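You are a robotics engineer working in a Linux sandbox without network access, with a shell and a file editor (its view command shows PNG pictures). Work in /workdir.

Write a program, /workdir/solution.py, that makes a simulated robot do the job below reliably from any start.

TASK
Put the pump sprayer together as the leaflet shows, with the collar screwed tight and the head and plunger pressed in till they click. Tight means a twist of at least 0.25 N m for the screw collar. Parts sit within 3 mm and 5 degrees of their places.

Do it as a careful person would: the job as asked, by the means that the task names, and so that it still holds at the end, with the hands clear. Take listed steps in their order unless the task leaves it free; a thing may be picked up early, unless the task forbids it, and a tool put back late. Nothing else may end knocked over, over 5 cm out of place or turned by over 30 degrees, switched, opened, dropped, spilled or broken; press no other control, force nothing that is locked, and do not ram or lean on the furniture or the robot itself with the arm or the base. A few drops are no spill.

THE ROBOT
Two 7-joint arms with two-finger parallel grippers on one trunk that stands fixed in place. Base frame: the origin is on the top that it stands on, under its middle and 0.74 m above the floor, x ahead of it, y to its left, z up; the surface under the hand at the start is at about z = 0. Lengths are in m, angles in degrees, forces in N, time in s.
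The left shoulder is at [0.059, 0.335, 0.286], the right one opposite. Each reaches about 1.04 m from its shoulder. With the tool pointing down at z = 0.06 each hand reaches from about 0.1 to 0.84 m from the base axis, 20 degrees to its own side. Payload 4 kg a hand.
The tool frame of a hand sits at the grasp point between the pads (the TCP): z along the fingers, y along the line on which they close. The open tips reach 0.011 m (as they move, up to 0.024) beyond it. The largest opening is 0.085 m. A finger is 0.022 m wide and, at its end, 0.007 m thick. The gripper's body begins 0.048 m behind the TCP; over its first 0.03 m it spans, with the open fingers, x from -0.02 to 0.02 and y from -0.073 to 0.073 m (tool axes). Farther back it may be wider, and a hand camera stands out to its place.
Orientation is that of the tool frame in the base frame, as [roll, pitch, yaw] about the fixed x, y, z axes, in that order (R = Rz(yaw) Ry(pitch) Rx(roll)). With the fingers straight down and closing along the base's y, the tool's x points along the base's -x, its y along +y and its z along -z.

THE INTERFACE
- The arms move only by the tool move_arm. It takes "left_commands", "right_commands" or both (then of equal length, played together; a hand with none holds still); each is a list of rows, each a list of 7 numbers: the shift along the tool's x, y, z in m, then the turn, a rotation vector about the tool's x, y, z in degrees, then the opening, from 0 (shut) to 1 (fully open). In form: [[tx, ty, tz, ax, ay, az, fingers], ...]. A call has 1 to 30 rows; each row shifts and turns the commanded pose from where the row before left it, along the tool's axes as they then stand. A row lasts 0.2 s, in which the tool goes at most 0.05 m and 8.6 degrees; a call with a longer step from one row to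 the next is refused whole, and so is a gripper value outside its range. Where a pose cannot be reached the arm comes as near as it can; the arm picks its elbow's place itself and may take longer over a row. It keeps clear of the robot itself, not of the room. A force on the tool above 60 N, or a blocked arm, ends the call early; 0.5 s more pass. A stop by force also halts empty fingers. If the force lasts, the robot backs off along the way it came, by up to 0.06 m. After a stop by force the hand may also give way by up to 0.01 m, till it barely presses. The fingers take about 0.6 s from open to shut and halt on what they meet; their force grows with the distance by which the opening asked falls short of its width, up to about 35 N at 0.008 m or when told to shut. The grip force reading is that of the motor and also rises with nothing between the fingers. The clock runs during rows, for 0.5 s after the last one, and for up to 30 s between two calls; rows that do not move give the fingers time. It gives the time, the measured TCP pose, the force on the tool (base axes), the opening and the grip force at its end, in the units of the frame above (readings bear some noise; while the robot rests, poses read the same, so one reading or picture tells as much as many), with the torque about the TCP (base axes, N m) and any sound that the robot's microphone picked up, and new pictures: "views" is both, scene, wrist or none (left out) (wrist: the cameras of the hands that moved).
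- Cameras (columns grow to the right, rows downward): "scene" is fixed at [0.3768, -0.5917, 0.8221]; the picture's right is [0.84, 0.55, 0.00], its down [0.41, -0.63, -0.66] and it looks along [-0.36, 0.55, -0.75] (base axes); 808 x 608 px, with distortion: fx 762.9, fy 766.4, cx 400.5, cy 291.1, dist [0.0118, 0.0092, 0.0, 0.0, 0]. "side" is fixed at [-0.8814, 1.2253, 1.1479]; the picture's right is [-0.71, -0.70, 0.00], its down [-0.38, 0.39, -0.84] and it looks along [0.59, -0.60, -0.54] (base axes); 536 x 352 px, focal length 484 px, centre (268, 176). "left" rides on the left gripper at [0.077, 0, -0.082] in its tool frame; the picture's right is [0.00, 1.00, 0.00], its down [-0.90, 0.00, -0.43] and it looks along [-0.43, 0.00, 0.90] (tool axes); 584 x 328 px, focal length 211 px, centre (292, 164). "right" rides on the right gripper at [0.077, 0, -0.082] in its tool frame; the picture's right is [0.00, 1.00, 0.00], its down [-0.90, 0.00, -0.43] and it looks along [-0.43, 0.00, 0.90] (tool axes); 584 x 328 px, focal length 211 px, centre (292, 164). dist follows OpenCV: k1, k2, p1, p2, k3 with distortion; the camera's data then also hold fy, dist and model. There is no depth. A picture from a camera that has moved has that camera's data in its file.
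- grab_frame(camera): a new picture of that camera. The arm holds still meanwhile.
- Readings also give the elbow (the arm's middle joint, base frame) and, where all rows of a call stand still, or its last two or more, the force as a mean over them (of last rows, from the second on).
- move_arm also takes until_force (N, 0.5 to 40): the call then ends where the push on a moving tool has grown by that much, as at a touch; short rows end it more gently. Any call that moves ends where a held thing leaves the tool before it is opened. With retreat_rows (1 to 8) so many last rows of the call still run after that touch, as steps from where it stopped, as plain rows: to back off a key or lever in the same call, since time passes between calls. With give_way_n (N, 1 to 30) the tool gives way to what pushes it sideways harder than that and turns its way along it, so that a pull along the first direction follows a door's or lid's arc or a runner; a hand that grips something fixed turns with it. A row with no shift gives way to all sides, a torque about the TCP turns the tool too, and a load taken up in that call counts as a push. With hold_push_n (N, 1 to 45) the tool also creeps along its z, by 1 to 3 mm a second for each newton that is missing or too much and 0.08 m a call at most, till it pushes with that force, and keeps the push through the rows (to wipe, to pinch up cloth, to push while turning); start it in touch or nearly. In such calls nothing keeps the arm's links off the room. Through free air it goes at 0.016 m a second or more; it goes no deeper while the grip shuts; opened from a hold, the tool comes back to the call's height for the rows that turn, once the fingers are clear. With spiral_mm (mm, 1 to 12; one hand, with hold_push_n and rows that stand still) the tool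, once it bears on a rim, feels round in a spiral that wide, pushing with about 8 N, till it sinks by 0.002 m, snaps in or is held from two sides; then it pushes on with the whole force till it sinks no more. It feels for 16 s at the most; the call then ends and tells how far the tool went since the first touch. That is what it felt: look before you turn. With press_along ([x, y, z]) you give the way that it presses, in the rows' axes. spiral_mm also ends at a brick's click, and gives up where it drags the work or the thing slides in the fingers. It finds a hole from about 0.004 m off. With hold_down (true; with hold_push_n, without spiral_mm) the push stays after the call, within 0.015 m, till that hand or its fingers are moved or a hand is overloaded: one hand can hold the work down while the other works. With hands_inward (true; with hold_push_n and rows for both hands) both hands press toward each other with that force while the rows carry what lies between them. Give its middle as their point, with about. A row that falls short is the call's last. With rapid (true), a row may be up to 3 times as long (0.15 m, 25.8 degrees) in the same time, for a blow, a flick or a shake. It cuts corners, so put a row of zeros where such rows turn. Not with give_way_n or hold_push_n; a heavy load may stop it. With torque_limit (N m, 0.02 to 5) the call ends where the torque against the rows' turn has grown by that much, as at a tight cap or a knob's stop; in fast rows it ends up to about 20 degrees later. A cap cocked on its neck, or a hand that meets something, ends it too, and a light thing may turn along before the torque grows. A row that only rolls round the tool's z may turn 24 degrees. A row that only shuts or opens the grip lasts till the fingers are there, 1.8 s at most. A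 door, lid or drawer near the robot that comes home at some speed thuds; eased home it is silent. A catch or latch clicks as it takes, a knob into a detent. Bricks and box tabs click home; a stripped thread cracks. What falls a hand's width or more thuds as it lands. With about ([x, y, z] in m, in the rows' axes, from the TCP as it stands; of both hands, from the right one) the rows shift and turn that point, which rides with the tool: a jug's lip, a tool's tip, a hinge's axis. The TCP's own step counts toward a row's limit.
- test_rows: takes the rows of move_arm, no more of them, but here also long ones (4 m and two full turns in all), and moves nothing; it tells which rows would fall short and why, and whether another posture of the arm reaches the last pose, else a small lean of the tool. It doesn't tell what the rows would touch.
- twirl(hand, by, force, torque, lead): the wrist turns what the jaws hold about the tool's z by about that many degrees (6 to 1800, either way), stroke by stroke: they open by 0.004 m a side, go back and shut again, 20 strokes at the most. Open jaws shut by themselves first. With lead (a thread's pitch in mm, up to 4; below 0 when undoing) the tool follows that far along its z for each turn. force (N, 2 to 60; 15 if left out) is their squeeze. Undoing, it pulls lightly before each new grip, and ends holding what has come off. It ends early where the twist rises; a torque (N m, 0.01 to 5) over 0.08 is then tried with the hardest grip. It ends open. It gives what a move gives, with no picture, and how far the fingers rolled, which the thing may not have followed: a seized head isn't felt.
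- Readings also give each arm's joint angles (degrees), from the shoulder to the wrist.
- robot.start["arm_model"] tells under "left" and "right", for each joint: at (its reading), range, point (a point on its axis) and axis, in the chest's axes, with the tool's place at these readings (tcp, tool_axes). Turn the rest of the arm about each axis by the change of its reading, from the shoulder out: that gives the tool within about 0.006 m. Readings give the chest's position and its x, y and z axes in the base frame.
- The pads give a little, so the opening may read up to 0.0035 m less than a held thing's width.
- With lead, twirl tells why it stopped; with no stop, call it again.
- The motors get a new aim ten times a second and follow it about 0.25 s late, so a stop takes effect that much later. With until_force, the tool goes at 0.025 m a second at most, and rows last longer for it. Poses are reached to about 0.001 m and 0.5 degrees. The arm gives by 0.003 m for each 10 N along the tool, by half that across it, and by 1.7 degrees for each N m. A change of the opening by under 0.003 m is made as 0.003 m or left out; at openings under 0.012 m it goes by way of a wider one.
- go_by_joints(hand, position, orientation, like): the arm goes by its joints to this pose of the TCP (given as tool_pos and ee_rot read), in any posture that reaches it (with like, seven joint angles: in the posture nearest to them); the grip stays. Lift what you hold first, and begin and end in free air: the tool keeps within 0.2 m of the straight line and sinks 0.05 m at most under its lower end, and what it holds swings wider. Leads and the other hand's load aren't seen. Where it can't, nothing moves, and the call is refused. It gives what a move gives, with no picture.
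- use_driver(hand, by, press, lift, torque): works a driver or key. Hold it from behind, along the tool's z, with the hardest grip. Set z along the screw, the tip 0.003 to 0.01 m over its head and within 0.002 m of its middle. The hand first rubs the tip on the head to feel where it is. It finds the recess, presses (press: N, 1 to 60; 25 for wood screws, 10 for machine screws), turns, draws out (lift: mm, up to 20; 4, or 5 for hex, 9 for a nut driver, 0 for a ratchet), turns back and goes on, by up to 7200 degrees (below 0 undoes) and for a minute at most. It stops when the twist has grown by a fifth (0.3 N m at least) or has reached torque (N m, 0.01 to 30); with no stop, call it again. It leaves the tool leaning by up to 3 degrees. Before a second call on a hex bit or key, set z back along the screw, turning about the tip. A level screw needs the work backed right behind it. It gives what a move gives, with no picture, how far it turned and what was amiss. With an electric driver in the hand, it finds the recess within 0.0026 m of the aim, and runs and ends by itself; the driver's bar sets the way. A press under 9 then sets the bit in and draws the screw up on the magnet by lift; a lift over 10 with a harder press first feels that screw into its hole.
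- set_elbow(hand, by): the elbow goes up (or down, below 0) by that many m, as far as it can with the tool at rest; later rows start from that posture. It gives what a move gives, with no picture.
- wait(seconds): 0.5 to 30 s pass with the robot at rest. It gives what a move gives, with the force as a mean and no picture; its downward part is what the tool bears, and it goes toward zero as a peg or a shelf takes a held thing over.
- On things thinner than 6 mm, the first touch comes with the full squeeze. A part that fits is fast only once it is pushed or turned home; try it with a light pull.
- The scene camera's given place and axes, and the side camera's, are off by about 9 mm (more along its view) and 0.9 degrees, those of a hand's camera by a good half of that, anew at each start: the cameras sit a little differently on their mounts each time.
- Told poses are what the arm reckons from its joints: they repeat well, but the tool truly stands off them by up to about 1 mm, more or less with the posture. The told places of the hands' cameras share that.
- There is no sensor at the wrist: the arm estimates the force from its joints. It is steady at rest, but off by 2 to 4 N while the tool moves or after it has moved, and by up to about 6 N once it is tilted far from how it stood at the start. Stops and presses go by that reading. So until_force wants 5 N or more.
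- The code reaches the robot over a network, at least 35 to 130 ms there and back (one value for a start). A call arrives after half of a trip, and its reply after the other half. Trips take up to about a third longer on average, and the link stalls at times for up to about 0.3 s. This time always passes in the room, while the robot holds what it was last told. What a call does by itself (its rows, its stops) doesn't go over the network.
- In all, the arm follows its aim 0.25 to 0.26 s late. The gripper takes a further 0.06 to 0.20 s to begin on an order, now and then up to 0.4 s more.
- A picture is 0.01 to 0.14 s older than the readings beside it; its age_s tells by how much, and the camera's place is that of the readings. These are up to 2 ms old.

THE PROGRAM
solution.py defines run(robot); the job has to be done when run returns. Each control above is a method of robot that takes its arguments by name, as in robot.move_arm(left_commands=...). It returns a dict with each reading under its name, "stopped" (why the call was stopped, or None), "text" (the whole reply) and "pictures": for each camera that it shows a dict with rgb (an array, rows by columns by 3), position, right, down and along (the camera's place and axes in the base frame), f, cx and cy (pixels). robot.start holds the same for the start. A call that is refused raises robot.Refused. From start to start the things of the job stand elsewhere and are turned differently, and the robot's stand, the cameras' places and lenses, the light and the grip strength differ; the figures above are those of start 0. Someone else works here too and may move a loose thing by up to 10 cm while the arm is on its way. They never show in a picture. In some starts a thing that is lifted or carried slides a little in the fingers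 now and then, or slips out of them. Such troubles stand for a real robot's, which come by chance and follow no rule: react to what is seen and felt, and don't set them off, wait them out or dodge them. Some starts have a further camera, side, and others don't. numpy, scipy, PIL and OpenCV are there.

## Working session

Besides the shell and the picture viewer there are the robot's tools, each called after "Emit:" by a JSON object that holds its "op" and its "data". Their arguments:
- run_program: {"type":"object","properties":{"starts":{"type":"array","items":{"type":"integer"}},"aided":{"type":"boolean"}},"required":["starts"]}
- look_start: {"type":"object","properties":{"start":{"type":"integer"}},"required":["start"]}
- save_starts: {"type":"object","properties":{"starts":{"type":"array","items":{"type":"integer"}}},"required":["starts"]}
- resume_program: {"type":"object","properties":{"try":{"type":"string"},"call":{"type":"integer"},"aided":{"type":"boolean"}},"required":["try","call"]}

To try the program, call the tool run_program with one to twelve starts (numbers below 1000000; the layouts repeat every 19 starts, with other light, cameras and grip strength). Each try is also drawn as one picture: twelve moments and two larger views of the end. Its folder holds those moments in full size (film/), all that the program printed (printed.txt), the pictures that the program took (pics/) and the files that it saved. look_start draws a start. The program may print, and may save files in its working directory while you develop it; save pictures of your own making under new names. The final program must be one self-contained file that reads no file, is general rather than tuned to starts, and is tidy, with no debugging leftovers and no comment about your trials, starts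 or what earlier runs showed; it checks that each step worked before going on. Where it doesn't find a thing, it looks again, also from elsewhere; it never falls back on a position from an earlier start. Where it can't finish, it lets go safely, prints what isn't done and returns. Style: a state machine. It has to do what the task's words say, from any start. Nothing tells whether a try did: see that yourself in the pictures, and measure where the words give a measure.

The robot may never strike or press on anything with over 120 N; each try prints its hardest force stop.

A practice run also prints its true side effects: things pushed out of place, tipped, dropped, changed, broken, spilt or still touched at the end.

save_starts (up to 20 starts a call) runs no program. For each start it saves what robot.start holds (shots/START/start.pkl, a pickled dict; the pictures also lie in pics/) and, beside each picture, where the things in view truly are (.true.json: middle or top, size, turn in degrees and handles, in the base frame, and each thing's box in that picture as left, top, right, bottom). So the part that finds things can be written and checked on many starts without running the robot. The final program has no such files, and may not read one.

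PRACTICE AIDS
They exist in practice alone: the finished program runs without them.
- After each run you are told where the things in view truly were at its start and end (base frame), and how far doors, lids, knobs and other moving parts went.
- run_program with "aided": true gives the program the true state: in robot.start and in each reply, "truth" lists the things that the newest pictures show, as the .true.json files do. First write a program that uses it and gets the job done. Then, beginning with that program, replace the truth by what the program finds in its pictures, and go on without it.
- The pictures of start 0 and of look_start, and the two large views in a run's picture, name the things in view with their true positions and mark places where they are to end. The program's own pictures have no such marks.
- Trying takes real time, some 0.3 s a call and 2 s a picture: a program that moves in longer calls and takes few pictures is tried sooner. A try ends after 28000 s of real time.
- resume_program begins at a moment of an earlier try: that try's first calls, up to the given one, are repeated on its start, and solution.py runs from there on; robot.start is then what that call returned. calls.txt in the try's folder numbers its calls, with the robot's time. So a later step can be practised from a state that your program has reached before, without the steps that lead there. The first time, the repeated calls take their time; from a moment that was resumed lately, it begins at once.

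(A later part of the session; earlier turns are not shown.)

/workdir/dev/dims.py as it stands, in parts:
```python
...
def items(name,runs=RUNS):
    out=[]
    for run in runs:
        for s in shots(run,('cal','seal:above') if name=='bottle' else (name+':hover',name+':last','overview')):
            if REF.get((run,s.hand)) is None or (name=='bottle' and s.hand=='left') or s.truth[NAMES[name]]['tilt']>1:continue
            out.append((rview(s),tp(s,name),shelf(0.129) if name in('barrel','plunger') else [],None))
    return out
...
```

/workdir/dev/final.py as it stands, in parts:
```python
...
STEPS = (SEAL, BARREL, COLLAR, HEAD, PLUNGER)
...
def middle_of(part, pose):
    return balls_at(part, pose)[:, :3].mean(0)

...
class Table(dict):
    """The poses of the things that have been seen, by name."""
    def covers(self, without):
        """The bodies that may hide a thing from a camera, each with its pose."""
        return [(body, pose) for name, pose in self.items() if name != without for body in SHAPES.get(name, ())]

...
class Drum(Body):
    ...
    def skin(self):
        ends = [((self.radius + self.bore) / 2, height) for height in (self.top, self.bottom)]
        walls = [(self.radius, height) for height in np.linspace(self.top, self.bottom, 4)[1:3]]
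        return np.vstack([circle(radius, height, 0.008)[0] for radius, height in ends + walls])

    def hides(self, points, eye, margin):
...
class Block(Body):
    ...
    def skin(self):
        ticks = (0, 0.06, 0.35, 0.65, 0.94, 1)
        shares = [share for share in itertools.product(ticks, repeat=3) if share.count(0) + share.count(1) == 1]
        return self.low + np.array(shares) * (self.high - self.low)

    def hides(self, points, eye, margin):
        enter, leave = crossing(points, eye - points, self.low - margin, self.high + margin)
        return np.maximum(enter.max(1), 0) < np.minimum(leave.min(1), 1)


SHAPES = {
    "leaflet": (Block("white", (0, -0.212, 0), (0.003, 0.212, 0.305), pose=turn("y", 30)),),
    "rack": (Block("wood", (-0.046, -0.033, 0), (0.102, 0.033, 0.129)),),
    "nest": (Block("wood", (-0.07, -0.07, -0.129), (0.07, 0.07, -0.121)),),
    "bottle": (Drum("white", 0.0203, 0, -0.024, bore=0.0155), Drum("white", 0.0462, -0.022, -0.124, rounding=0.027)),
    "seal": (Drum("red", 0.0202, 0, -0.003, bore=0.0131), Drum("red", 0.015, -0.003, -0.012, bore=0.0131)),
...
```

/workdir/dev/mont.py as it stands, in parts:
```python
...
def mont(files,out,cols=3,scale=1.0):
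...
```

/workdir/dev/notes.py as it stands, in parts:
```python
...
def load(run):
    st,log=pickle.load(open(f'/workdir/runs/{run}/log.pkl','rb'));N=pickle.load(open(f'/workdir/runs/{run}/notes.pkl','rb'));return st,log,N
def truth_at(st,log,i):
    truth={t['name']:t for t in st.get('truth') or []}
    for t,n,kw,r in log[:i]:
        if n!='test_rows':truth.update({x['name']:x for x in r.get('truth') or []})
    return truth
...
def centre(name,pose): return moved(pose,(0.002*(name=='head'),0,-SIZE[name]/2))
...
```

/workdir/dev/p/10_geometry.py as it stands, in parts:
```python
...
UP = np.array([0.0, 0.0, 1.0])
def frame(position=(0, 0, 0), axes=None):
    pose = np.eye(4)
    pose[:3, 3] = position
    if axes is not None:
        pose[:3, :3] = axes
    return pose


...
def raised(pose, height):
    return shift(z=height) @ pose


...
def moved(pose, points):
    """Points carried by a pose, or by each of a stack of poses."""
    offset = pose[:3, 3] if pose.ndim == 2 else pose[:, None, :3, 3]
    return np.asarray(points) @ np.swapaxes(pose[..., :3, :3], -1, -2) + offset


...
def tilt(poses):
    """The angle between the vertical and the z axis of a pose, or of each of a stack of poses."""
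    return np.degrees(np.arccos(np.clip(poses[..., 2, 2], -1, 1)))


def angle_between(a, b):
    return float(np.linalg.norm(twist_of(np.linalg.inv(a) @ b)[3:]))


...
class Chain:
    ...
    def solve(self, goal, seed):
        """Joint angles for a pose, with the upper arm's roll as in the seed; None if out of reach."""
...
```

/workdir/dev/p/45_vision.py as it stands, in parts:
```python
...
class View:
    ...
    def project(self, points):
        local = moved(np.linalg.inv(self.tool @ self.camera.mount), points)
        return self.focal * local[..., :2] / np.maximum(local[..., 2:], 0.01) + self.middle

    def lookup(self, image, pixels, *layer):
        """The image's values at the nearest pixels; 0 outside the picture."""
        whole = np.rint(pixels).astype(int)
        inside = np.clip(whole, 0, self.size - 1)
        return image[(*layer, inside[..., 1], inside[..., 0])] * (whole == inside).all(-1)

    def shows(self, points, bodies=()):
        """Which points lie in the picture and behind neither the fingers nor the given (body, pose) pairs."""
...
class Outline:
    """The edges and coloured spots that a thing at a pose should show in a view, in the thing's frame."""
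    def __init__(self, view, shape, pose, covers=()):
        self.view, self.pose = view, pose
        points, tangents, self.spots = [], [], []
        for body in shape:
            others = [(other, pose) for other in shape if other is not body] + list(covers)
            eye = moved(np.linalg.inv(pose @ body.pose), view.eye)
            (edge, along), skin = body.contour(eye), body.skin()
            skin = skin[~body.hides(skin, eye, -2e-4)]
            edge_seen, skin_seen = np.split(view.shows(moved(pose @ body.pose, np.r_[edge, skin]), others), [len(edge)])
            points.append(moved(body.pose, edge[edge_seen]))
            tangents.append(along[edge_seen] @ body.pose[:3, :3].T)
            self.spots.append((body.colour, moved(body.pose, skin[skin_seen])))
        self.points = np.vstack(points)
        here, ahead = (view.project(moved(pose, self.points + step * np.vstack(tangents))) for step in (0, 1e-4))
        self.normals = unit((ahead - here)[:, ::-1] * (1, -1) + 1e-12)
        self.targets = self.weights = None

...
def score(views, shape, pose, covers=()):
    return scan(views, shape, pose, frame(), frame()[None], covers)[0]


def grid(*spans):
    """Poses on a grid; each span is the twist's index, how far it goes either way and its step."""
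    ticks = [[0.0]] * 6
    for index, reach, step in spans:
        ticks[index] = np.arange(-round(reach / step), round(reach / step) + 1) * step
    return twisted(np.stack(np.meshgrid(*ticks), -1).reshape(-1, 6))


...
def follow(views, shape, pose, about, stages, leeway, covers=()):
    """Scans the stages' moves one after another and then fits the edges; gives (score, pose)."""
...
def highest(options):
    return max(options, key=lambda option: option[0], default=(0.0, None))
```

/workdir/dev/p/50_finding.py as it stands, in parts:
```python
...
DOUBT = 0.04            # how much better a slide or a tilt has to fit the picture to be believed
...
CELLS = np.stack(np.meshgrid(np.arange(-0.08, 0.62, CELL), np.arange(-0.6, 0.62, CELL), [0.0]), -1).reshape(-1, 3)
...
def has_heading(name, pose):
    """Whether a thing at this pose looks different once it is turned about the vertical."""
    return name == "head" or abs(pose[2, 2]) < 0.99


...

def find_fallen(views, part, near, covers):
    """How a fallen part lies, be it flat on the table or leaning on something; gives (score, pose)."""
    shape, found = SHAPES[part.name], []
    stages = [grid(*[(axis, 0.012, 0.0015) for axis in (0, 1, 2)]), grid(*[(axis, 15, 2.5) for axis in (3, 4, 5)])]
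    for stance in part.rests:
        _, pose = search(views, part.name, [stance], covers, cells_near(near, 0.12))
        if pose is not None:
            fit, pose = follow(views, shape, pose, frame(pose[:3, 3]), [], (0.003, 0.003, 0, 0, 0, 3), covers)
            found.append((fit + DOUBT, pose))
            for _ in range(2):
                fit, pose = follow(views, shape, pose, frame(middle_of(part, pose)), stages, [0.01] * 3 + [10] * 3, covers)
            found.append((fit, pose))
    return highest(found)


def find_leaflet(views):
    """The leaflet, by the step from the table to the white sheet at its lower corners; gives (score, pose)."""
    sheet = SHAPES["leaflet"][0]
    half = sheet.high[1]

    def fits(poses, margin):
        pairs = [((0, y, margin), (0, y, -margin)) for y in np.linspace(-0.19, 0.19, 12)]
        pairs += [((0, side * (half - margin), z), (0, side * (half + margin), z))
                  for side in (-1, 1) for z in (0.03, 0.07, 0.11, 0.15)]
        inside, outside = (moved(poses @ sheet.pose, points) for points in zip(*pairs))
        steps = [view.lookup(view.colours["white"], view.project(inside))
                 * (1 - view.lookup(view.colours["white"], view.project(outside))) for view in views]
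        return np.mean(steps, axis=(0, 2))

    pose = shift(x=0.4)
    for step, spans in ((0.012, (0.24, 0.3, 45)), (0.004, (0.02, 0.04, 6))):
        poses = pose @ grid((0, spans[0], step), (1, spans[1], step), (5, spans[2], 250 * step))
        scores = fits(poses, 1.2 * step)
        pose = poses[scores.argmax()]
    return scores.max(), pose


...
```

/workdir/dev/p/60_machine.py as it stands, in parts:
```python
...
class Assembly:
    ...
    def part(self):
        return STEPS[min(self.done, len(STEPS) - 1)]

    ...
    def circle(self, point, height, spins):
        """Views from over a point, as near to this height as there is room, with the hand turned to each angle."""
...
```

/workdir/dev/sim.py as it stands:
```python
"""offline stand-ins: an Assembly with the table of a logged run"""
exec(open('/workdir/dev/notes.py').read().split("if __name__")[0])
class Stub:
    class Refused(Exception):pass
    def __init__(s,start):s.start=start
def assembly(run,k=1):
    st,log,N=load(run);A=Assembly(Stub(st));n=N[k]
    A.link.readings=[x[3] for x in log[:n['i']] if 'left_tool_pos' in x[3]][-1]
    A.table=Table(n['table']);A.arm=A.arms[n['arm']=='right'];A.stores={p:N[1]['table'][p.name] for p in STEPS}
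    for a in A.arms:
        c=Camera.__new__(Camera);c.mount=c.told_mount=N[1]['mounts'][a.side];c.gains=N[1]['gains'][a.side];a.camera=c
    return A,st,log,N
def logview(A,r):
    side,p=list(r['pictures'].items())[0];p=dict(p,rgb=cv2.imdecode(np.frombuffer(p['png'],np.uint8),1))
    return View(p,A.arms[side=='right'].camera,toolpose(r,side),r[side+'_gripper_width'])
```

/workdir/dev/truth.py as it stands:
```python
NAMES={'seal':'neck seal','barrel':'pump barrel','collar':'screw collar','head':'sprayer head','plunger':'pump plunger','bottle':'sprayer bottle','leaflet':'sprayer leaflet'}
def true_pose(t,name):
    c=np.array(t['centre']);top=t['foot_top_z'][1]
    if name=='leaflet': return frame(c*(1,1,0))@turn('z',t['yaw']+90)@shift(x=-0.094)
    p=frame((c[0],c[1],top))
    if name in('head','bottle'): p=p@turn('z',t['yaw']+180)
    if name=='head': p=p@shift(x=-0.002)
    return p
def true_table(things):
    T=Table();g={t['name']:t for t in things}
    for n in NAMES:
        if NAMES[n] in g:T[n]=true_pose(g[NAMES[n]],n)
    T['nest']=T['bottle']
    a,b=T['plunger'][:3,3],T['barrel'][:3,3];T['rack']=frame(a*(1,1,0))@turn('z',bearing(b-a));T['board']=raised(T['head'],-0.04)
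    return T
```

```bash
cd /workdir && cat dev/pic.py dev/show.py dev/data.py; python - <<'E'
import pickle
for s in (201,202,203,205):
    st,log=pickle.load(open(f'/workdir/runs/023_start{s}/log.pkl','rb'))
    print(s,[(i,x[0]) for i,x in enumerate(log) if x[3].get('pictures') and i>70 and x[0].startswith('barrel:s')], list(st['pictures']))
E
```

```text
"""pic.py RUN[,RUN] tags cols scale [x0 x1 y0 y1]"""
import pickle,sys,numpy as np,cv2
sys.path.insert(0,'/workdir/dev');from mont import mont
ims=[]
for run in sys.argv[1].split(','):
  st,log=pickle.load(open(f'/workdir/runs/{run}/log.pkl','rb'))
  for i,(t,n,kw,r) in enumerate(log):
    if any(p in t or p==str(i+1) for p in sys.argv[2].split(',')):
        for k,p in (r.get('pictures') or {}).items():
            im=cv2.imdecode(np.frombuffer(p['png'],np.uint8),1)[...,::-1]
            if len(sys.argv)>5:x0,x1,y0,y1=map(int,sys.argv[5:9]);im=im[y0:y1,x0:x1]
            k=float(sys.argv[4]);im=cv2.resize(im,None,fx=k,fy=k,interpolation=cv2.INTER_CUBIC if k>=1 else cv2.INTER_AREA)
            cv2.putText(im,f"s{run.split('start')[1]} {i+1} {t}",(3,13),0,0.45,(0,255,255),1,cv2.LINE_AA);ims.append(im)
mont(ims,'/workdir/v/a.png',int(sys.argv[3]))
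"""show.py RUN [tag-substring] [part] : print the log"""
import pickle,sys,numpy as np
st,log=pickle.load(open(f'/workdir/runs/{sys.argv[1]}/log.pkl','rb'))
pats=sys.argv[2].split(',') if len(sys.argv)>2 else [''];parts=sys.argv[3].split(',') if len(sys.argv)>3 else []
for i,(t,n,kw,r) in enumerate(log):
    if not any(p in t for p in pats):continue
    h='left' if 'left_commands' in kw or kw.get('hand')=='left' else 'right'
    o={k:v for k,v in kw.items() if k in('until_force','hold_push_n','spiral_mm','by')}
    ex={k:v for k,v in r.items() if not k.startswith(('left_','right_','chest','pictures','time','truth')) and 'allow' not in k and v is not None}
    ex={k:(str(v)[:70]) for k,v in ex.items() if not k.startswith(('stopped in','stopped ('))}
    if h+'_tool_pos' not in r: print(i+1,t,n,ex);continue
    tr=[(x['centre'],x['tilt']) for x in r.get('truth') or [] if any(p in x['name'] for p in parts)]
    print(i+1,f"{r['time']:.0f}s",t,n[:4],h[0],*o.values(),r[h+'_tool_pos'],r[h+'_force'],'w',r[h+'_gripper_width'],r[h+'_grip_force'],ex or '',*tr)
import glob,pickle,sys,time,os
os.environ['OMP_NUM_THREADS']='1'
for f in sorted(glob.glob('/workdir/dev/p/[1-6]*.py'))+['/workdir/dev/truth.py']:exec(open(f).read())
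sys.path.insert(0,'/workdir/dev');from mont import mont
from multiprocessing import Pool
np.set_printoptions(precision=4,suppress=True,linewidth=220)
RUNS=sorted(os.path.basename(os.path.dirname(f)) for f in glob.glob('/workdir/runs/01[26]_*/log.pkl'))
def toolpose(r,h): return frame(r[h+'_tool_pos'],Rotation.from_euler('xyz',r[h+'_ee_rot'],degrees=True).as_matrix())
def dec(p): return {**p,'rgb':cv2.imdecode(np.frombuffer(p['png'],np.uint8),1)}
class Shot: pass
def shots(run,tags=('',),hand=None):
    st,log=pickle.load(open(f'/workdir/runs/{run}/log.pkl','rb'));out=[];truth={t['name']:t for t in st.get('truth') or []};cams={}
    for i,(t,n,kw,r) in enumerate(log):
        if n!='test_rows':truth={**truth,**{x['name']:x for x in r.get('truth') or []}}
        for h,p in (r.get('pictures') or {}).items():
            if h in('left','right') and h not in cams:
                cams[h]=Camera(dec(p),toolpose(r,h))
            if h in('left','right') and any(x in t for x in tags) and hand in(None,h):
                s=Shot();s.run=run;s.i=i+1;s.tag=t;s.hand=h;s.pic=dec(p);s.tool=toolpose(r,h);s.width=r[h+'_gripper_width'];s.truth=truth;s.r=r;s.start=st;s.cam=cams[h];out.append(s)
    return out
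def view(s,mount=None):
    if mount is not None:s.cam.mount=mount
    v=View(s.pic,s.cam,s.tool,s.width);v.s=s;return v
def tp(s,name): return true_pose(s.truth[NAMES[name]],name)
def draw(v,items,k=3,crop=None,label=''):
    im=cv2.resize(v.s.pic['rgb'][...,::-1],None,fx=k,fy=k,interpolation=cv2.INTER_CUBIC);allp=[]
    for o in items:
        px=v.project(moved(o.pose,o.points));allp.append(px)
        for p in px:cv2.circle(im,tuple(np.rint(((p+0.5)*k-0.5)*16).astype(int)),10 if k>2 else 6,(255,255,0),-1,cv2.LINE_AA,4)
    if crop:
        a=np.vstack(allp) if len(np.vstack(allp)) else np.array([[292,164.]]);c=(a.min(0)+a.max(0))/2;w,h=crop if isinstance(crop,tuple) else (crop,crop)
        x0=int(np.clip(c[0]-w/2,0,584-w));y0=int(np.clip(c[1]-h/2,0,328-h));im=im[int(y0*k):int((y0+h)*k),int(x0*k):int((x0+w)*k)].copy()
    cv2.putText(im,f"s{v.s.run.split('start')[1]} {v.s.i} {label}",(3,13),0,0.45,(0,255,255),1,cv2.LINE_AA);return im
REF=pickle.load(open('/workdir/dev/refmounts.pkl','rb')) if os.path.exists('/workdir/dev/refmounts.pkl') else {}
def rview(s): return view(s,REF[s.run,s.hand])
def shelf(z): return [(Block('wood',(-1,-1,-0.05),(1,1,z)),frame())]
201 [(87, 'barrel:search'), (90, 'barrel:search'), (104, 'barrel:search'), (107, 'barrel:search')] ['scene', 'right', 'left', 'side']
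202 [(94, 'barrel:search'), (97, 'barrel:search'), (112, 'barrel:search'), (115, 'barrel:search')] ['scene', 'right', 'left', 'side']
203 [(89, 'barrel:search'), (92, 'barrel:search'), (107, 'barrel:search'), (110, 'barrel:search'), (125, 'barrel:search'), (128, 'barrel:search')] ['scene', 'right', 'left', 'side']
205 [(74, 'barrel:search'), (77, 'barrel:search'), (91, 'barrel:search'), (94, 'barrel:search')] ['scene', 'right', 'left', 'side']
```

```bash
cd /workdir && python dev/pic.py 023_start201,023_start202,023_start203,023_start205 88,91,95,98,90,93,75,78 3 1.0 >/dev/null; python - <<'E'
import pickle,sys,numpy as np,cv2
sys.path.insert(0,'/workdir/dev');from mont import mont
ims=[]
for s,ii in ((201,(87,90)),(202,(94,97)),(203,(89,92)),(205,(74,77))):
    st,log=pickle.load(open(f'/workdir/runs/023_start{s}/log.pkl','rb'))
    for i in ii:
        for k,p in log[i][3]['pictures'].items():
            im=cv2.imdecode(np.frombuffer(p['png'],np.uint8),1)[...,::-1].copy();im=cv2.resize(im,None,fx=1.4,fy=1.4);cv2.putText(im,f's{s} {i+1}',(3,13),0,0.45,(0,255,255),1);ims.append(im)
mont(ims,'/workdir/v/a.png',2)
E
```

```text
(no output)
```

View /workdir/v/a.png

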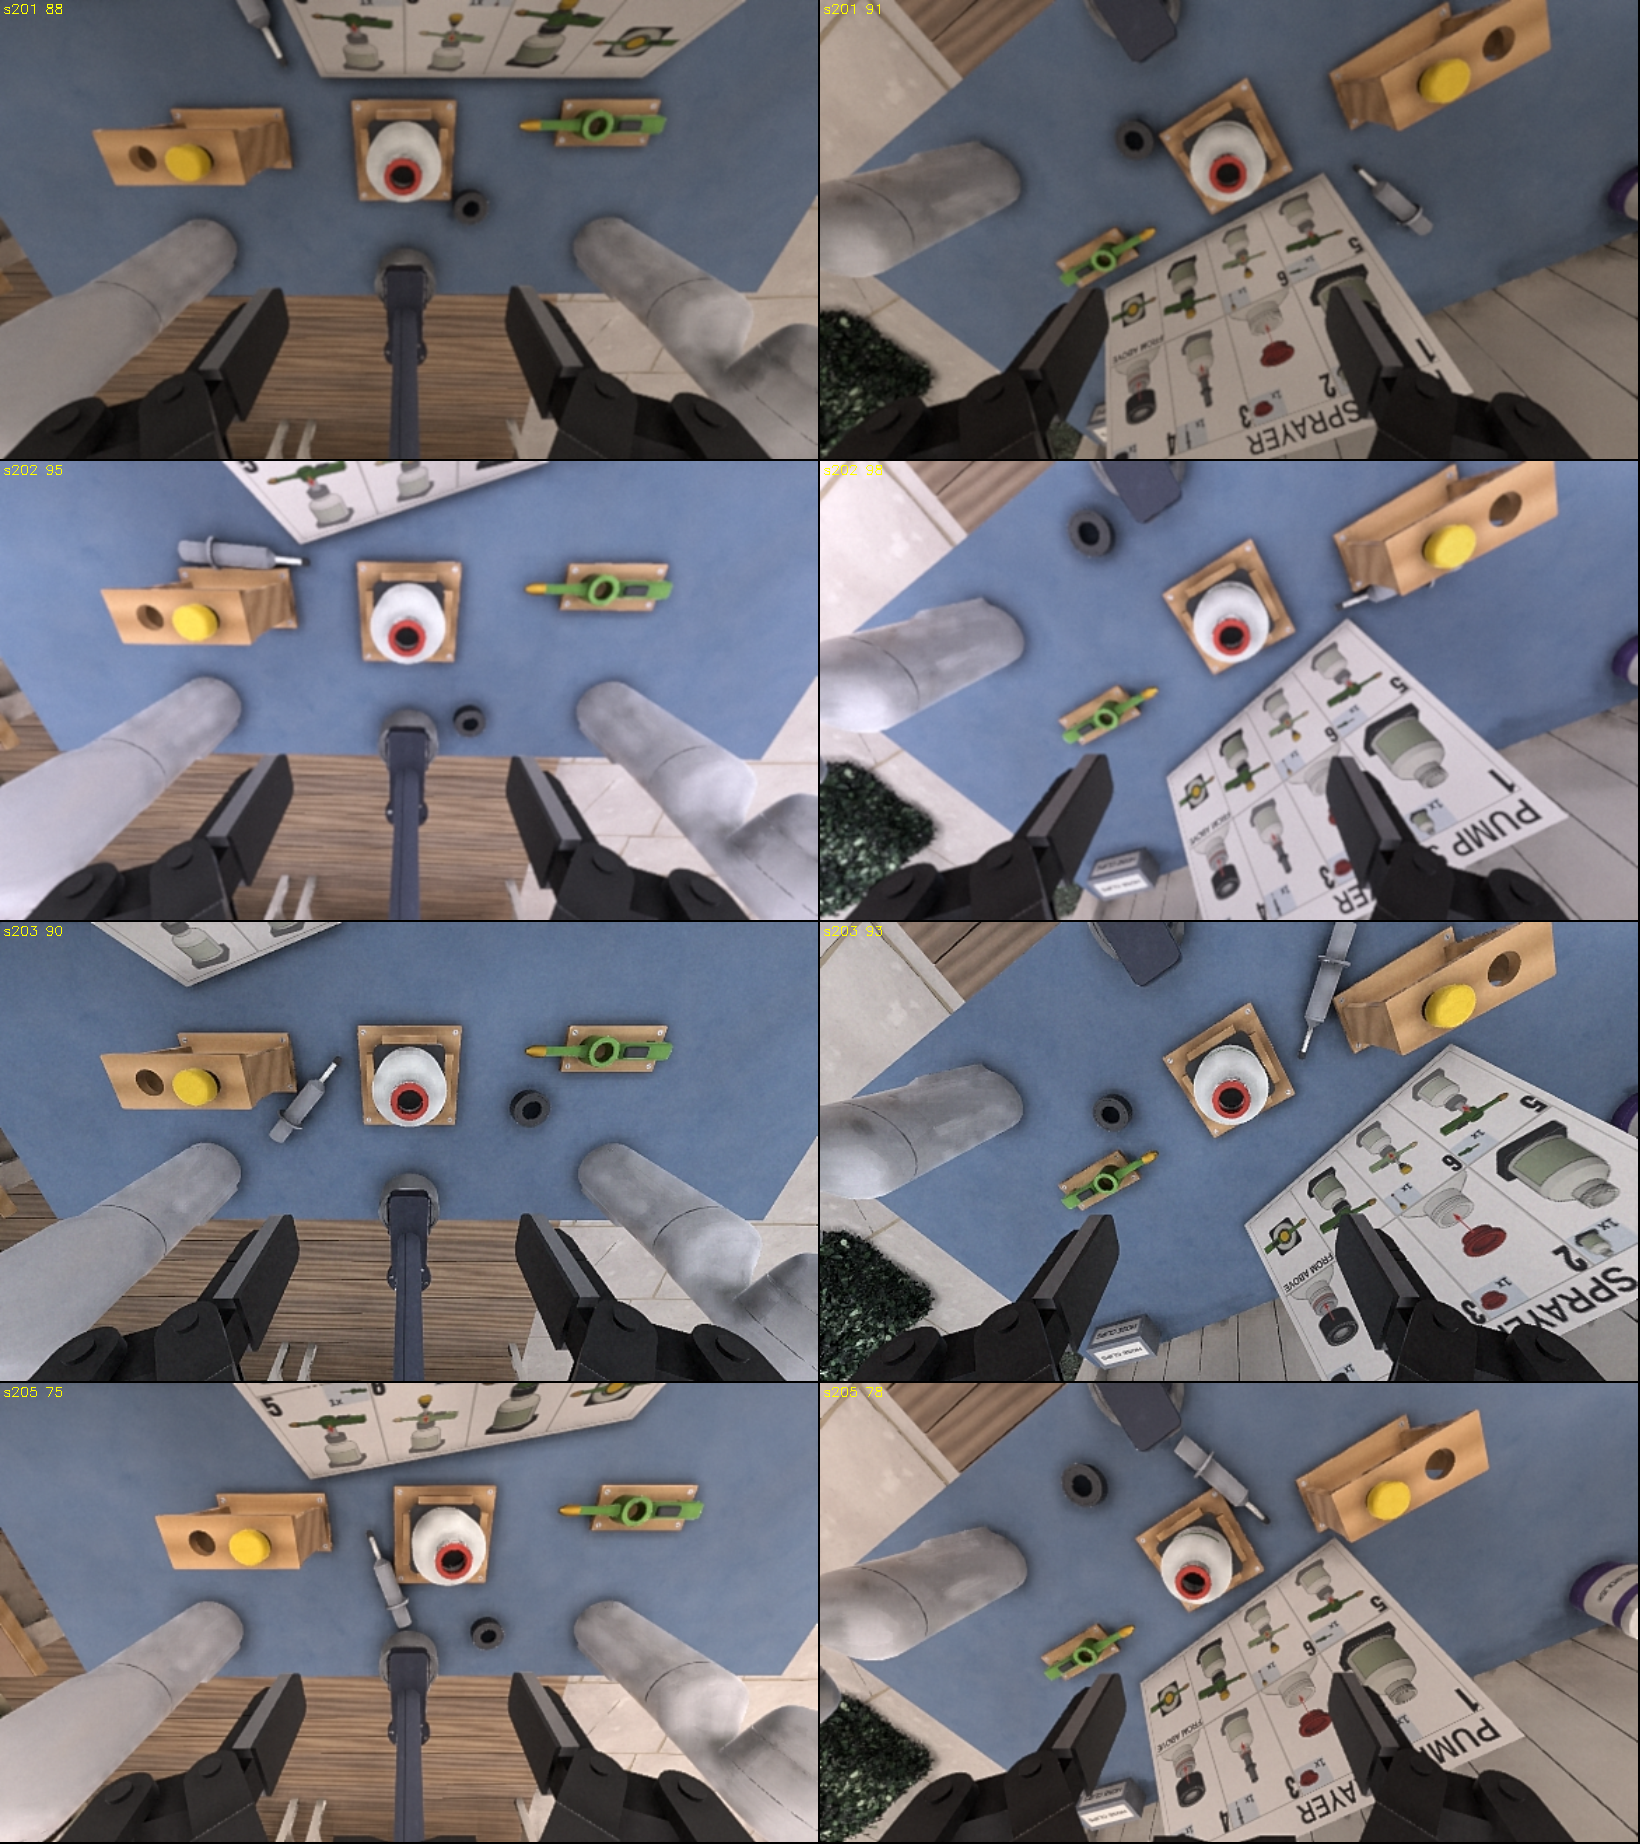

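```bash
cd /workdir && export OMP_NUM_THREADS=1; cat > /tmp/a.py <<'E'
exec(open('/workdir/dev/sim.py').read())
for run in ('023_start200','023_start204'):
    A,st,log,N=assembly(run)
    k=[i for i,x in enumerate(log) if x[0]=='barrel:recover'][0]
    for i in range(k-2,k+4):
        t,n,kw,r=log[i];print(i,t,n,r['right_tool_pos'],r['right_ee_rot'],r['right_joint angles'],{k:v for k,v in r.items() if 'reach' in k})
        A.link.readings=r;arm=A.arms[1]
        print('   ',[arm.chain.solve(raised(arm.pose,h),arm.joints) is not None for h in (0.02,0.04,0.06)])
st,log,N=load('021_start135')
for i,(t,n,kw,r) in enumerate(log[:90]):
    if r.get('stopped') and 'carry' in t: print(i,t,n,r['stopped'],r.get('heard'),r['right_tool_pos'],r['right_joint angles'])
E
python /tmp/a.py; cat dev/t_fallen.py dev/truth.py
```

```text
65 barrel:carry move_arm [0.2395, 0.2232, 0.3638] [179.9, -0.3, 73.0] [71.6, 40.5, -1.0, 37.1, 0.7, 102.1, 0.8] {}
    [True, True, False]
66 barrel:carry move_arm [0.2395, 0.2232, 0.3638] [179.9, -0.3, 73.0] [71.6, 40.5, -1.0, 37.1, 0.7, 102.1, 0.8] {}
    [True, True, False]
67 barrel:recover move_arm [0.2395, 0.2232, 0.3638] [179.9, -0.3, 73.0] [71.6, 40.5, -1.0, 37.1, 0.7, 102.1, 0.8] {}
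    [True, True, False]
68 barrel:recover move_arm [0.2386, 0.2225, 0.4176] [179.9, -0.3, 73.0] [71.9, 45.7, -0.6, 16.3, 0.6, 117.6, 0.9] {'right hand out of reach, approached as far as the arm can': 'row 3 (row 3: joint 6 at its end (1 is at the shoulder); short by 0.006 m and 0.0 degrees)'}
    [False, False, False]
69 barrel:recover move_arm [0.2386, 0.2225, 0.4177] [179.9, -0.3, 73.0] [71.9, 45.9, -0.6, 16.0, 0.6, 117.9, 0.9] {}
    [False, False, False]
70 barrel:recover move_arm [0.2376, 0.2217, 0.4206] [179.9, -0.4, 73.0] [72.0, 46.0, -0.6, 15.2, 0.6, 118.5, 0.9] {'right hand out of reach, approached as far as the arm can': 'row 1 (row 1: joint 6 at its end (1 is at the shoulder); short by 0.017 m and 0.0 degrees)'}
    [False, False, False]
69 barrel:carry move_arm [0.235, 0.238, 0.3554] [-180.0, 0.0, 74.0] [71.9, 43.3, -2.8, 33.3, 2.0, 103.3, 0.5] {}
    [True, False, False]
70 barrel:carry move_arm [0.235, 0.238, 0.3553] [-180.0, 0.0, 74.0] [71.9, 43.3, -2.8, 33.4, 2.0, 103.3, 0.5] {}
    [True, False, False]
71 barrel:recover move_arm [0.235, 0.238, 0.3552] [-180.0, 0.0, 74.0] [71.9, 43.3, -2.8, 33.4, 2.0, 103.3, 0.5] {}
    [True, False, False]
72 barrel:recover move_arm [0.2345, 0.2375, 0.4052] [-180.0, -0.4, 74.0] [72.5, 48.7, -2.3, 12.7, 2.0, 118.2, 0.9] {'right hand out of reach, approached as far as the arm can': 'row 3 (row 3: joint 6 at its end (1 is at the shoulder); short by 0.011 m and 0.0 degrees)'}
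    [False, False, False]
73 barrel:recover move_arm [0.2345, 0.2372, 0.4043] [180.0, -0.3, 74.0] [72.5, 48.7, -2.3, 12.7, 2.0, 118.3, 0.9] {}
    [False, False, False]
74 barrel:recover move_arm [0.2343, 0.2361, 0.4078] [-180.0, -0.8, 74.0] [72.4, 47.6, -2.4, 14.5, 2.0, 117.1, 0.9] {'right hand out of reach, approached as far as the arm can': 'row 1 (row 1: joint 6 at its end (1 is at the shoulder); short by 0.017 m and 0.0 degrees)'}
    [False, False, False]
exec(open('/workdir/dev/sim.py').read())
RESTS={'seal':((0.012,0,0),(0,0,180),(0.02,0,90)),'collar':((0.022,0,0),(0,0,180),(0.026,0,90)),
 'barrel':((0.024,0,83.4),(0.072,0,64),(0.112,0,46),(0.013,0,100)),
 'plunger':((0.018,0,84.9),(0.118,0,0),(0.056,0,65),(0.084,0,47),(0.016,0,102)),
 'head':((0.031,0,0),(0,180,0),(0.019,90,0),(0.019,-90,0))}
def rating(views,name,pose,covers):
    return np.mean(sorted(score([v],SHAPES[name],pose,covers) for v in views)[-3:])
def settle(views,name,pose,covers):
    shape=SHAPES[name]
    views=[v for v in views if len(Outline(v,shape,pose,covers).points)>=FEWEST_POINTS]
    if not views:return 0,pose
    shifts=grid(*[(a,0.012,0.002) for a in range(3)]);turns=grid(*[(a,15,3) for a in (3,4,5)])
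    for _ in range(2):
        about=frame(centre(name,pose))
        pose=follow(views,shape,pose,about,[shifts,turns],(0.01,0.01,0.01,10,10,10),covers)[1]
    return rating(views,name,pose,covers),pose
def job(a):
    run,name=a;A,st,log,N=assembly(run);T=truth_at(st,log,len(log));tr=T[NAMES[name]]
    if tr['centre'][2]<0:return None
    views=[logview(A,r) for t,n,kw,r in log if t=='lookout' and r.get('pictures')]
    for p in STEPS:A.table.pop(p.name)
    covers=A.table.covers(name);t0=time.process_time();out=[]
    for h,x,y in RESTS[name]:
        fit,pose=search(views[:3],name,[shift(z=h)@turn('x',x)@turn('y',y)],covers)
        if pose is None:continue
        f2,p2=settle(views,name,pose,covers)
        out.append((f2,fit,rating(views,name,pose,covers),np.linalg.norm(centre(name,p2)-tr['centre'])*1e3,tilt(p2),x+y,p2))
    out.sort(key=lambda o:-o[0])
    return f"{run[9:]} {name} t{tr['tilt']} {time.process_time()-t0:.0f}s "+' | '.join('%.2f(%.2f %.2f) e%.0f t%.0f s%d'%o[:6] for o in out[:3])
if __name__=='__main__':
    runs=sorted(f.split('/')[3] for f in glob.glob('/workdir/runs/022*/notes.pkl'))
    with Pool(2) as P:
        for o in P.imap(job,[(r,n) for n in sys.argv[1].split(',') for r in runs]):
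            if o:print(o,flush=True)
NAMES={'seal':'neck seal','barrel':'pump barrel','collar':'screw collar','head':'sprayer head','plunger':'pump plunger','bottle':'sprayer bottle','leaflet':'sprayer leaflet'}
def true_pose(t,name):
    c=np.array(t['centre']);top=t['foot_top_z'][1]
    if name=='leaflet': return frame(c*(1,1,0))@turn('z',t['yaw']+90)@shift(x=-0.094)
    p=frame((c[0],c[1],top))
    if name in('head','bottle'): p=p@turn('z',t['yaw']+180)
    if name=='head': p=p@shift(x=-0.002)
    return p
def true_table(things):
    T=Table();g={t['name']:t for t in things}
    for n in NAMES:
        if NAMES[n] in g:T[n]=true_pose(g[NAMES[n]],n)
    T['nest']=T['bottle']
    a,b=T['plunger'][:3,3],T['barrel'][:3,3];T['rack']=frame(a*(1,1,0))@turn('z',bearing(b-a));T['board']=raised(T['head'],-0.04)
    return T
```

```bash
cd /workdir && export OMP_NUM_THREADS=1; cat > dev/cases.py <<'E'
"""cases of fallen or moved parts: (label, name, views, table, truth)"""
exec(open('/workdir/dev/sim.py').read())
def list_cases():
    out=[]
    for f in sorted(glob.glob('/workdir/runs/022*/notes.pkl')):
        out+=[(f.split('/')[3],n,None) for n in('barrel','plunger','head','collar','seal')]
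    for f in sorted(glob.glob('/workdir/runs/01[89]*/notes.pkl')+glob.glob('/workdir/runs/02[013-9]*/notes.pkl')+glob.glob('/workdir/runs/03*/notes.pkl')):
        N=pickle.load(open(f,'rb'));seen=set()
        for k,n in enumerate(N):
            if n['state']=='search' and n['part'] not in seen: out.append((f.split('/')[3],n['part'],k));seen.add(n['part'])
    return out
def case(run,name,k):
    A,st,log,N=assembly(run)
    if k is None:
        tr=truth_at(st,log,len(log))[NAMES[name]]
        views=[logview(A,r) for t,n,kw,r in log if t=='lookout' and r.get('pictures')]
        for p in STEPS:A.table.pop(p.name)
    else:
        A.table=Table(N[k-1]['table']);tr=truth_at(st,log,N[k]['i'])[NAMES[name]]
        views=[logview(A,r) for t,n,kw,r in log[N[k-1]['i']:N[k]['i']] if r.get('pictures')]
    return A,views,tr
PARTS={p.name:p for p in STEPS}
E
cat > /tmp/a.py <<'E'
exec(open('/workdir/dev/cases.py').read())
for c in list_cases():
    A,views,tr=case(*c);print(c,len(views),tr['centre'],tr['tilt'],tr['yaw'])
E
python /tmp/a.py
```

```text
('022_start200', 'barrel', None) 6 [-0.012, 0.127, 0.016] 83 43.0
('022_start200', 'plunger', None) 6 [0.103, 0.044, 0.013] 85 129.0
('022_start200', 'head', None) 6 [0.277, -0.089, 0.019] 90 -177.0
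('022_start200', 'collar', None) 6 [0.151, -0.166, 0.011] 0 -62.0
('022_start200', 'seal', None) 6 [0.19, 0.453, 0.006] 0 -107.0
('022_start201', 'barrel', None) 6 [0.283, 0.153, 0.015] 84 159.0
('022_start201', 'plunger', None) 6 [0.263, 0.112, 0.017] 90 -138.0
('022_start201', 'head', None) 6 [0.292, -0.027, 0.025] 56 -98.0
('022_start201', 'collar', None) 6 [-0.023, -2.643, -0.834] 90 -96.0
('022_start201', 'seal', None) 6 [0.126, 0.327, 0.006] 0 -44.0
('022_start202', 'barrel', None) 6 [0.154, 0.096, 0.016] 83 70.0
('022_start202', 'plunger', None) 6 [0.24, 0.083, 0.059] 0 -116.0
('022_start202', 'head', None) 6 [0.294, -0.147, 0.019] 90 -141.0
('022_start202', 'collar', None) 6 [0.15, -0.13, 0.011] 180 71.0
('022_start202', 'seal', None) 6 [0.207, 0.134, 0.006] 180 -108.0
('022_start203', 'barrel', None) 6 [0.175, 0.214, 0.016] 83 172.0
('022_start203', 'plunger', None) 6 [0.241, 0.098, 0.059] 0 -108.0
('022_start203', 'head', None) 6 [0.304, -0.115, 0.019] 90 -176.0
('022_start203', 'collar', None) 6 [0.164, -0.283, 0.011] 0 -71.0
('022_start203', 'seal', None) 6 [0.183, 0.104, 0.006] 0 -119.0
('022_start204', 'barrel', None) 6 [-0.887, 0.033, -0.724] 83 115.0
('022_start204', 'plunger', None) 6 [0.239, 0.115, 0.047] 50 -119.0
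('022_start204', 'head', None) 6 [0.241, -0.127, 0.027] 5 -91.0
('022_start204', 'collar', None) 6 [0.159, -0.125, 0.011] 0 -106.0
('022_start204', 'seal', None) 6 [0.277, 0.14, 0.006] 180 120.0
('022_start205', 'barrel', None) 6 [0.39, 0.216, 0.016] 83 49.0
('022_start205', 'plunger', None) 6 [0.277, 0.055, 0.013] 85 -164.0
('022_start205', 'head', None) 6 [0.251, -0.147, 0.017] 4 174.0
('022_start205', 'collar', None) 6 [0.087, -0.125, 0.011] 0 -93.0
('022_start205', 'seal', None) 6 [0.171, 0.09, 0.006] 180 14.0
('022_start206', 'barrel', None) 6 [0.328, 0.241, 0.018] 87 110.0
('022_start206', 'plunger', None) 6 [0.458, 0.183, 0.013] 85 -67.0
('022_start206', 'head', None) 6 [0.254, -0.106, 0.016] 180 -131.0
('022_start206', 'collar', None) 6 [0.129, -0.095, 0.011] 0 30.0
('022_start206', 'seal', None) 6 [0.228, 0.139, 0.006] 0 27.0
('022_start207', 'barrel', None) 6 [0.057, -0.034, 0.015] 84 165.0
('022_start207', 'plunger', None) 6 [0.194, 0.15, 0.013] 85 -109.0
('022_start207', 'head', None) 6 [0.281, -0.193, 0.019] 90 -63.0
('022_start207', 'collar', None) 6 [0.191, -0.111, 0.011] 0 -66.0
('022_start207', 'seal', None) 6 [0.286, 0.59, 0.02] 90 67.0
('018_start104', 'collar', 14) 2 [0.071, -0.117, 0.011] 0 -88.0
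('018_start106', 'plunger', 35) 2 [0.23, 0.209, 0.099] 0 -108.0
('018_start108', 'seal', 5) 2 [0.039, 0.116, 0.006] 0 -59.0
('018_start111', 'plunger', 29) 2 [0.23, 0.21, 0.099] 0 -73.0
('019_start111', 'seal', 4) 2 [0.037, 0.118, 0.006] 0 -112.0
('019_start114', 'head', 30) 2 [0.161, 0.051, 0.156] 0 -90.0
('019_start30', 'barrel', 12) 2 [0.23, 0.27, 0.092] 0 -83.0
('019_start30', 'collar', 21) 2 [0.057, -0.104, 0.011] 0 -92.0
('020_start120', 'collar', 17) 2 [0.071, -0.061, 0.011] 0 -51.0
('020_start121', 'seal', 4) 2 [0.145, 0.121, 0.006] 0 -69.0
('020_start124', 'seal', 5) 2 [0.226, 0.126, 0.006] 0 -56.0
('020_start126', 'seal', 5) 2 [0.064, 0.059, 0.006] 0 -97.0
('020_start129', 'seal', 5) 2 [0.093, 0.079, 0.006] 0 -60.0
('021_start132', 'plunger', 32) 2 [0.231, 0.211, 0.099] 0 -73.0
('021_start135', 'seal', 5) 2 [0.039, 0.233, 0.006] 0 -58.0
('021_start135', 'barrel', 21) 2 [0.231, 0.105, 0.053] 50 -74.0
('021_start140', 'barrel', 12) 2 [0.23, 0.271, 0.092] 0 -70.0
('021_start140', 'collar', 22) 2 [0.035, -0.186, 0.011] 0 -70.0
('021_start141', 'collar', 18) 2 [0.142, -0.217, 0.011] 0 -66.0
('023_start201', 'seal', 5) 2 [0.085, 0.156, 0.006] 0 -114.0
('023_start201', 'barrel', 17) 2 [0.393, 0.179, 0.016] 83 -43.0
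('023_start202', 'barrel', 17) 2 [0.285, 0.21, 0.016] 83 -5.0
('023_start203', 'seal', 5) 2 [0.134, 0.212, 0.006] 0 -54.0
('023_start203', 'barrel', 17) 2 [0.182, 0.149, 0.016] 83 -136.0
('023_start205', 'barrel', 13) 2 [0.148, 0.033, 0.015] 84 109.0
```

```bash
cd /workdir && export OMP_NUM_THREADS=1; python - <<'E'
def sub(f,a,b,n=1):
    s=open(f).read();assert s.count(a)>=1,(f,a);open(f,'w').write(s.replace(a,b,n))
v='dev/p/45_vision.py';f='dev/p/50_finding.py'
sub(v,'''        points, tangents, self.spots = [], [], []
''','''        points, tangents, self.spots, whole = [], [], [], 0
''')
sub(v,'''            self.spots.append((body.colour, moved(body.pose, skin[skin_seen])))
        self.points = np.vstack(points)
''','''            self.spots.append((body.colour, moved(body.pose, skin[skin_seen])))
            whole += len(edge)
        self.points = np.vstack(points)
        self.share = len(self.points) / whole
''')
s=open(f).read();a=s.index('def find_fallen');b=s.index('def find_leaflet')
s=s[:a]+'''def patch(shape, stance):
    """A few points on a thing in this stance, and a few round about it as seen from above."""
    inside = np.vstack([moved(stance @ body.pose, body.skin()) for body in shape])
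    around = (inside[:, None] + circle(0.01, 0, 0.01)[0]).reshape(-1, 3)
    for body in shape:
        local = moved(np.linalg.inv(stance @ body.pose), np.vstack([around - 0.2 * UP, 100 * UP]))
        around = around[~body.hides(local[:-1], local[-1], 0.007 + body.rounding)]
    return [points[np.linspace(0, len(points) - 1, 20).astype(int)] for points in (inside, around)]


def colour_matches(views, name, stance, covers, cells):
    """The few poses at which the thing's colours stand out best from what is round it, each with its score."""
    shape, (inside, around) = SHAPES[name], patch(SHAPES[name], stance)
    places = (cells[:, None] + grid((0, 0.016, 0.008), (1, 0.016, 0.008))[:, :3, 3]).reshape(-1, 3)
    turns = grid((5, 180 * has_heading(name, stance), 12)) @ frame(-inside.mean(0) * (1, 1, 0))
    scores = np.zeros((len(views), len(places), len(turns)))
    for view, each in zip(views, scores):
        colours = np.max([view.colours[body.colour] for body in shape], axis=0)
        middles = places + inside[:, 2].mean() * UP
        hopeful = view.lookup(cv2.blur(colours, (15, 15)), view.project(middles)) > 0.05
        hopeful[hopeful] = view.shows(middles[hopeful] + 0.005 * UP, covers)
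        for index, spin in enumerate(turns):
            own, near = (view.lookup(image, view.project(places[hopeful, None] + moved(spin, points))).mean(1)
                         for image, points in ((colours, inside), (view.colours[shape[0].colour], around)))
            each[hopeful, index] = own * (1 - near) ** 2
    scores, found = np.sort(scores, axis=0)[-2:].mean(0), []
    for _ in range(3):
        place, spin = np.unravel_index(scores.argmax(), scores.shape)
        pose = frame(places[place]) @ turns[spin] @ stance
        found.append((scores[place, spin], pose))
        alike = np.array([angle_between(each, turns[spin]) < 40 for each in turns])
        scores[np.ix_(np.linalg.norm(places - places[place], axis=1) < 0.03, alike)] = 0
    return found


def evidence(views, shape, pose, covers):
    """The score of a thing in all views together; one that would be mostly hidden cannot reach a high one."""
    outlines = [Outline(view, shape, pose, covers) for view in views]
    weights = np.array([outline.share ** 2 for outline in outlines])
    return weights @ [outline.scores(pose[None])[0] for outline in outlines] / (weights.sum() + 0.2)


def find_loose(views, part, covers, cells=CELLS):
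    """A part that stands, lies or leans anywhere in these cells of the table; gives (score, pose)."""
    name, shape = part.name, SHAPES[part.name]
    matches = [match for stance in part.rests for match in colour_matches(views, name, stance, covers, cells)]
    resting, leaning = [], []
    for fit, pose in matches:
        if fit > 0.5 * highest(matches)[0]:
            turning = has_heading(name, pose)
            moves = grid((0, 0.012, 0.0015), (1, 0.012, 0.0015), (5, 12 * turning, 3))
            leeway = (0.01, 0.01, 0, 0, 0, 10 * turning)
            pose = follow(views, shape, pose, frame(middle_of(part, pose)), [moves], leeway, covers)[1]
            resting.append((evidence(views, shape, pose, covers) + DOUBT, pose))
    stages = [grid(*[(axis, 0.01, 0.002) for axis in (0, 1, 2)]), grid(*[(axis, 12, 3) for axis in (3, 4, 5)])]
    for _, pose in sorted(resting, key=lambda option: -option[0])[:3]:
        for _ in range(2):
            pose = follow(views, shape, pose, frame(middle_of(part, pose)), stages, [0.01] * 3 + [10] * 3, covers)[1]
        leaning.append((evidence(views, shape, pose, covers), pose))
    DBG[:] = [matches, resting, leaning]
    return highest(resting + leaning)
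DBG=[]

'''+s[b:]
open(f,'w').write(s)
E
cat > dev/t_loose.py <<'E'
exec(open('/workdir/dev/cases.py').read())
NV=int(sys.argv[2]) if len(sys.argv)>2 else 2
def job(c):
    A,views,tr=case(*c);name=c[1]
    if tr['centre'][2]>0.08:return
    t=time.process_time();fit,pose=find_loose(views[:NV],PARTS[name],A.table.covers(name));t=time.process_time()-t
    err=lambda p:np.linalg.norm(centre(name,p)-tr['centre'])*1e3
    m,r,l=DBG
    f=lambda L,k:'%.2f/%.2f'%(max([x[0] for x in L if err(x[1])<k]+[0]),max([x[0] for x in L if err(x[1])>=max(k,40)]+[0]))
    return f"{c[0][2:3]}{c[0][9:]} {name} t{tr['tilt']} {t:.0f}s -> {fit:.2f} e{err(pose):.0f} t{tilt(pose):.0f}  rough {f(m,20)} rest {f(r,10)} lean {f(l,10)}"+('  <<<' if err(pose)>6 or abs(tilt(pose)-tr['tilt'])>8 else '')
if __name__=='__main__':
    with Pool(2) as P:
        for o in P.imap(job,[c for n in sys.argv[1].split(',') for c in list_cases() if c[1]==n]):
            if o:print(o,flush=True)
E
timeout 560 python dev/t_loose.py barrel,plunger,head,collar,seal 2
```

```text
2200 barrel t83 9s -> 0.14 e374 t83  rough 0.00/0.52 rest 0.00/0.14 lean 0.00/0.12  <<<
2201 barrel t84 9s -> 0.43 e0 t83  rough 0.63/0.66 rest 0.43/0.27 lean 0.40/0.00
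2202 barrel t83 9s -> 0.58 e2 t83  rough 0.80/0.67 rest 0.58/0.36 lean 0.54/0.33
2203 barrel t83 8s -> 0.26 e51 t64  rough 0.00/0.51 rest 0.00/0.26 lean 0.00/0.21  <<<
2204 barrel t83 9s -> 0.24 e1421 t64  rough 0.00/0.49 rest 0.00/0.24 lean 0.00/0.14  <<<
2205 barrel t83 9s -> 0.23 e57 t46  rough 0.00/0.53 rest 0.00/0.23 lean 0.00/0.20  <<<
2206 barrel t87 9s -> 0.50 e4 t83  rough 0.62/0.56 rest 0.50/0.28 lean 0.47/0.27
2207 barrel t84 9s -> 0.51 e2 t83  rough 0.57/0.54 rest 0.51/0.21 lean 0.47/0.17
1135 barrel t50 10s -> 0.55 e1 t51  rough 0.54/0.53 rest 0.50/0.24 lean 0.55/0.18
3201 barrel t83 10s -> 0.25 e260 t64  rough 0.00/0.51 rest 0.00/0.25 lean 0.00/0.23  <<<
3202 barrel t83 10s -> 0.35 e3 t86  rough 0.00/0.49 rest 0.00/0.20 lean 0.35/0.21
3203 barrel t83 10s -> 0.45 e2 t83  rough 0.77/0.65 rest 0.45/0.30 lean 0.41/0.24
3205 barrel t84 11s -> 0.55 e1 t83  rough 0.82/0.62 rest 0.55/0.37 lean 0.52/0.32multiprocessing.pool.RemoteTraceback: 
"""
Traceback (most recent call last):
  File "/workdir/dev/t_loose.py", line 6, in job
    t=time.process_time();fit,pose=find_loose(views[:NV],PARTS[name],A.table.covers(name));t=time.process_time()-t
                                   ~~~~~~~~~~^^^^^^^^^^^^^^^^^^^^^^^^^^^^^^^^^^^^^^^^^^^^^
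  File "<string>", line 107, in find_loose
  File "<string>", line 74, in colour_matches
  File "<string>", line 69, in patch
IndexError: index 0 is out of bounds for axis 0 with size 0
"""

The above exception was the direct cause of the following exception:

Traceback (most recent call last):
  File "/workdir/dev/t_loose.py", line 13, in <module>
    for o in P.imap(job,[c for n in sys.argv[1].split(',') for c in list_cases() if c[1]==n]):
             ~~~~~~^^^^^^^^^^^^^^^^^^^^^^^^^^^^^^^^^^^^^^^^^^^^^^^^^^^^^^^^^^^^^^^^^^^^^^^^^^
IndexError: index 0 is out of bounds for axis 0 with size 0
```

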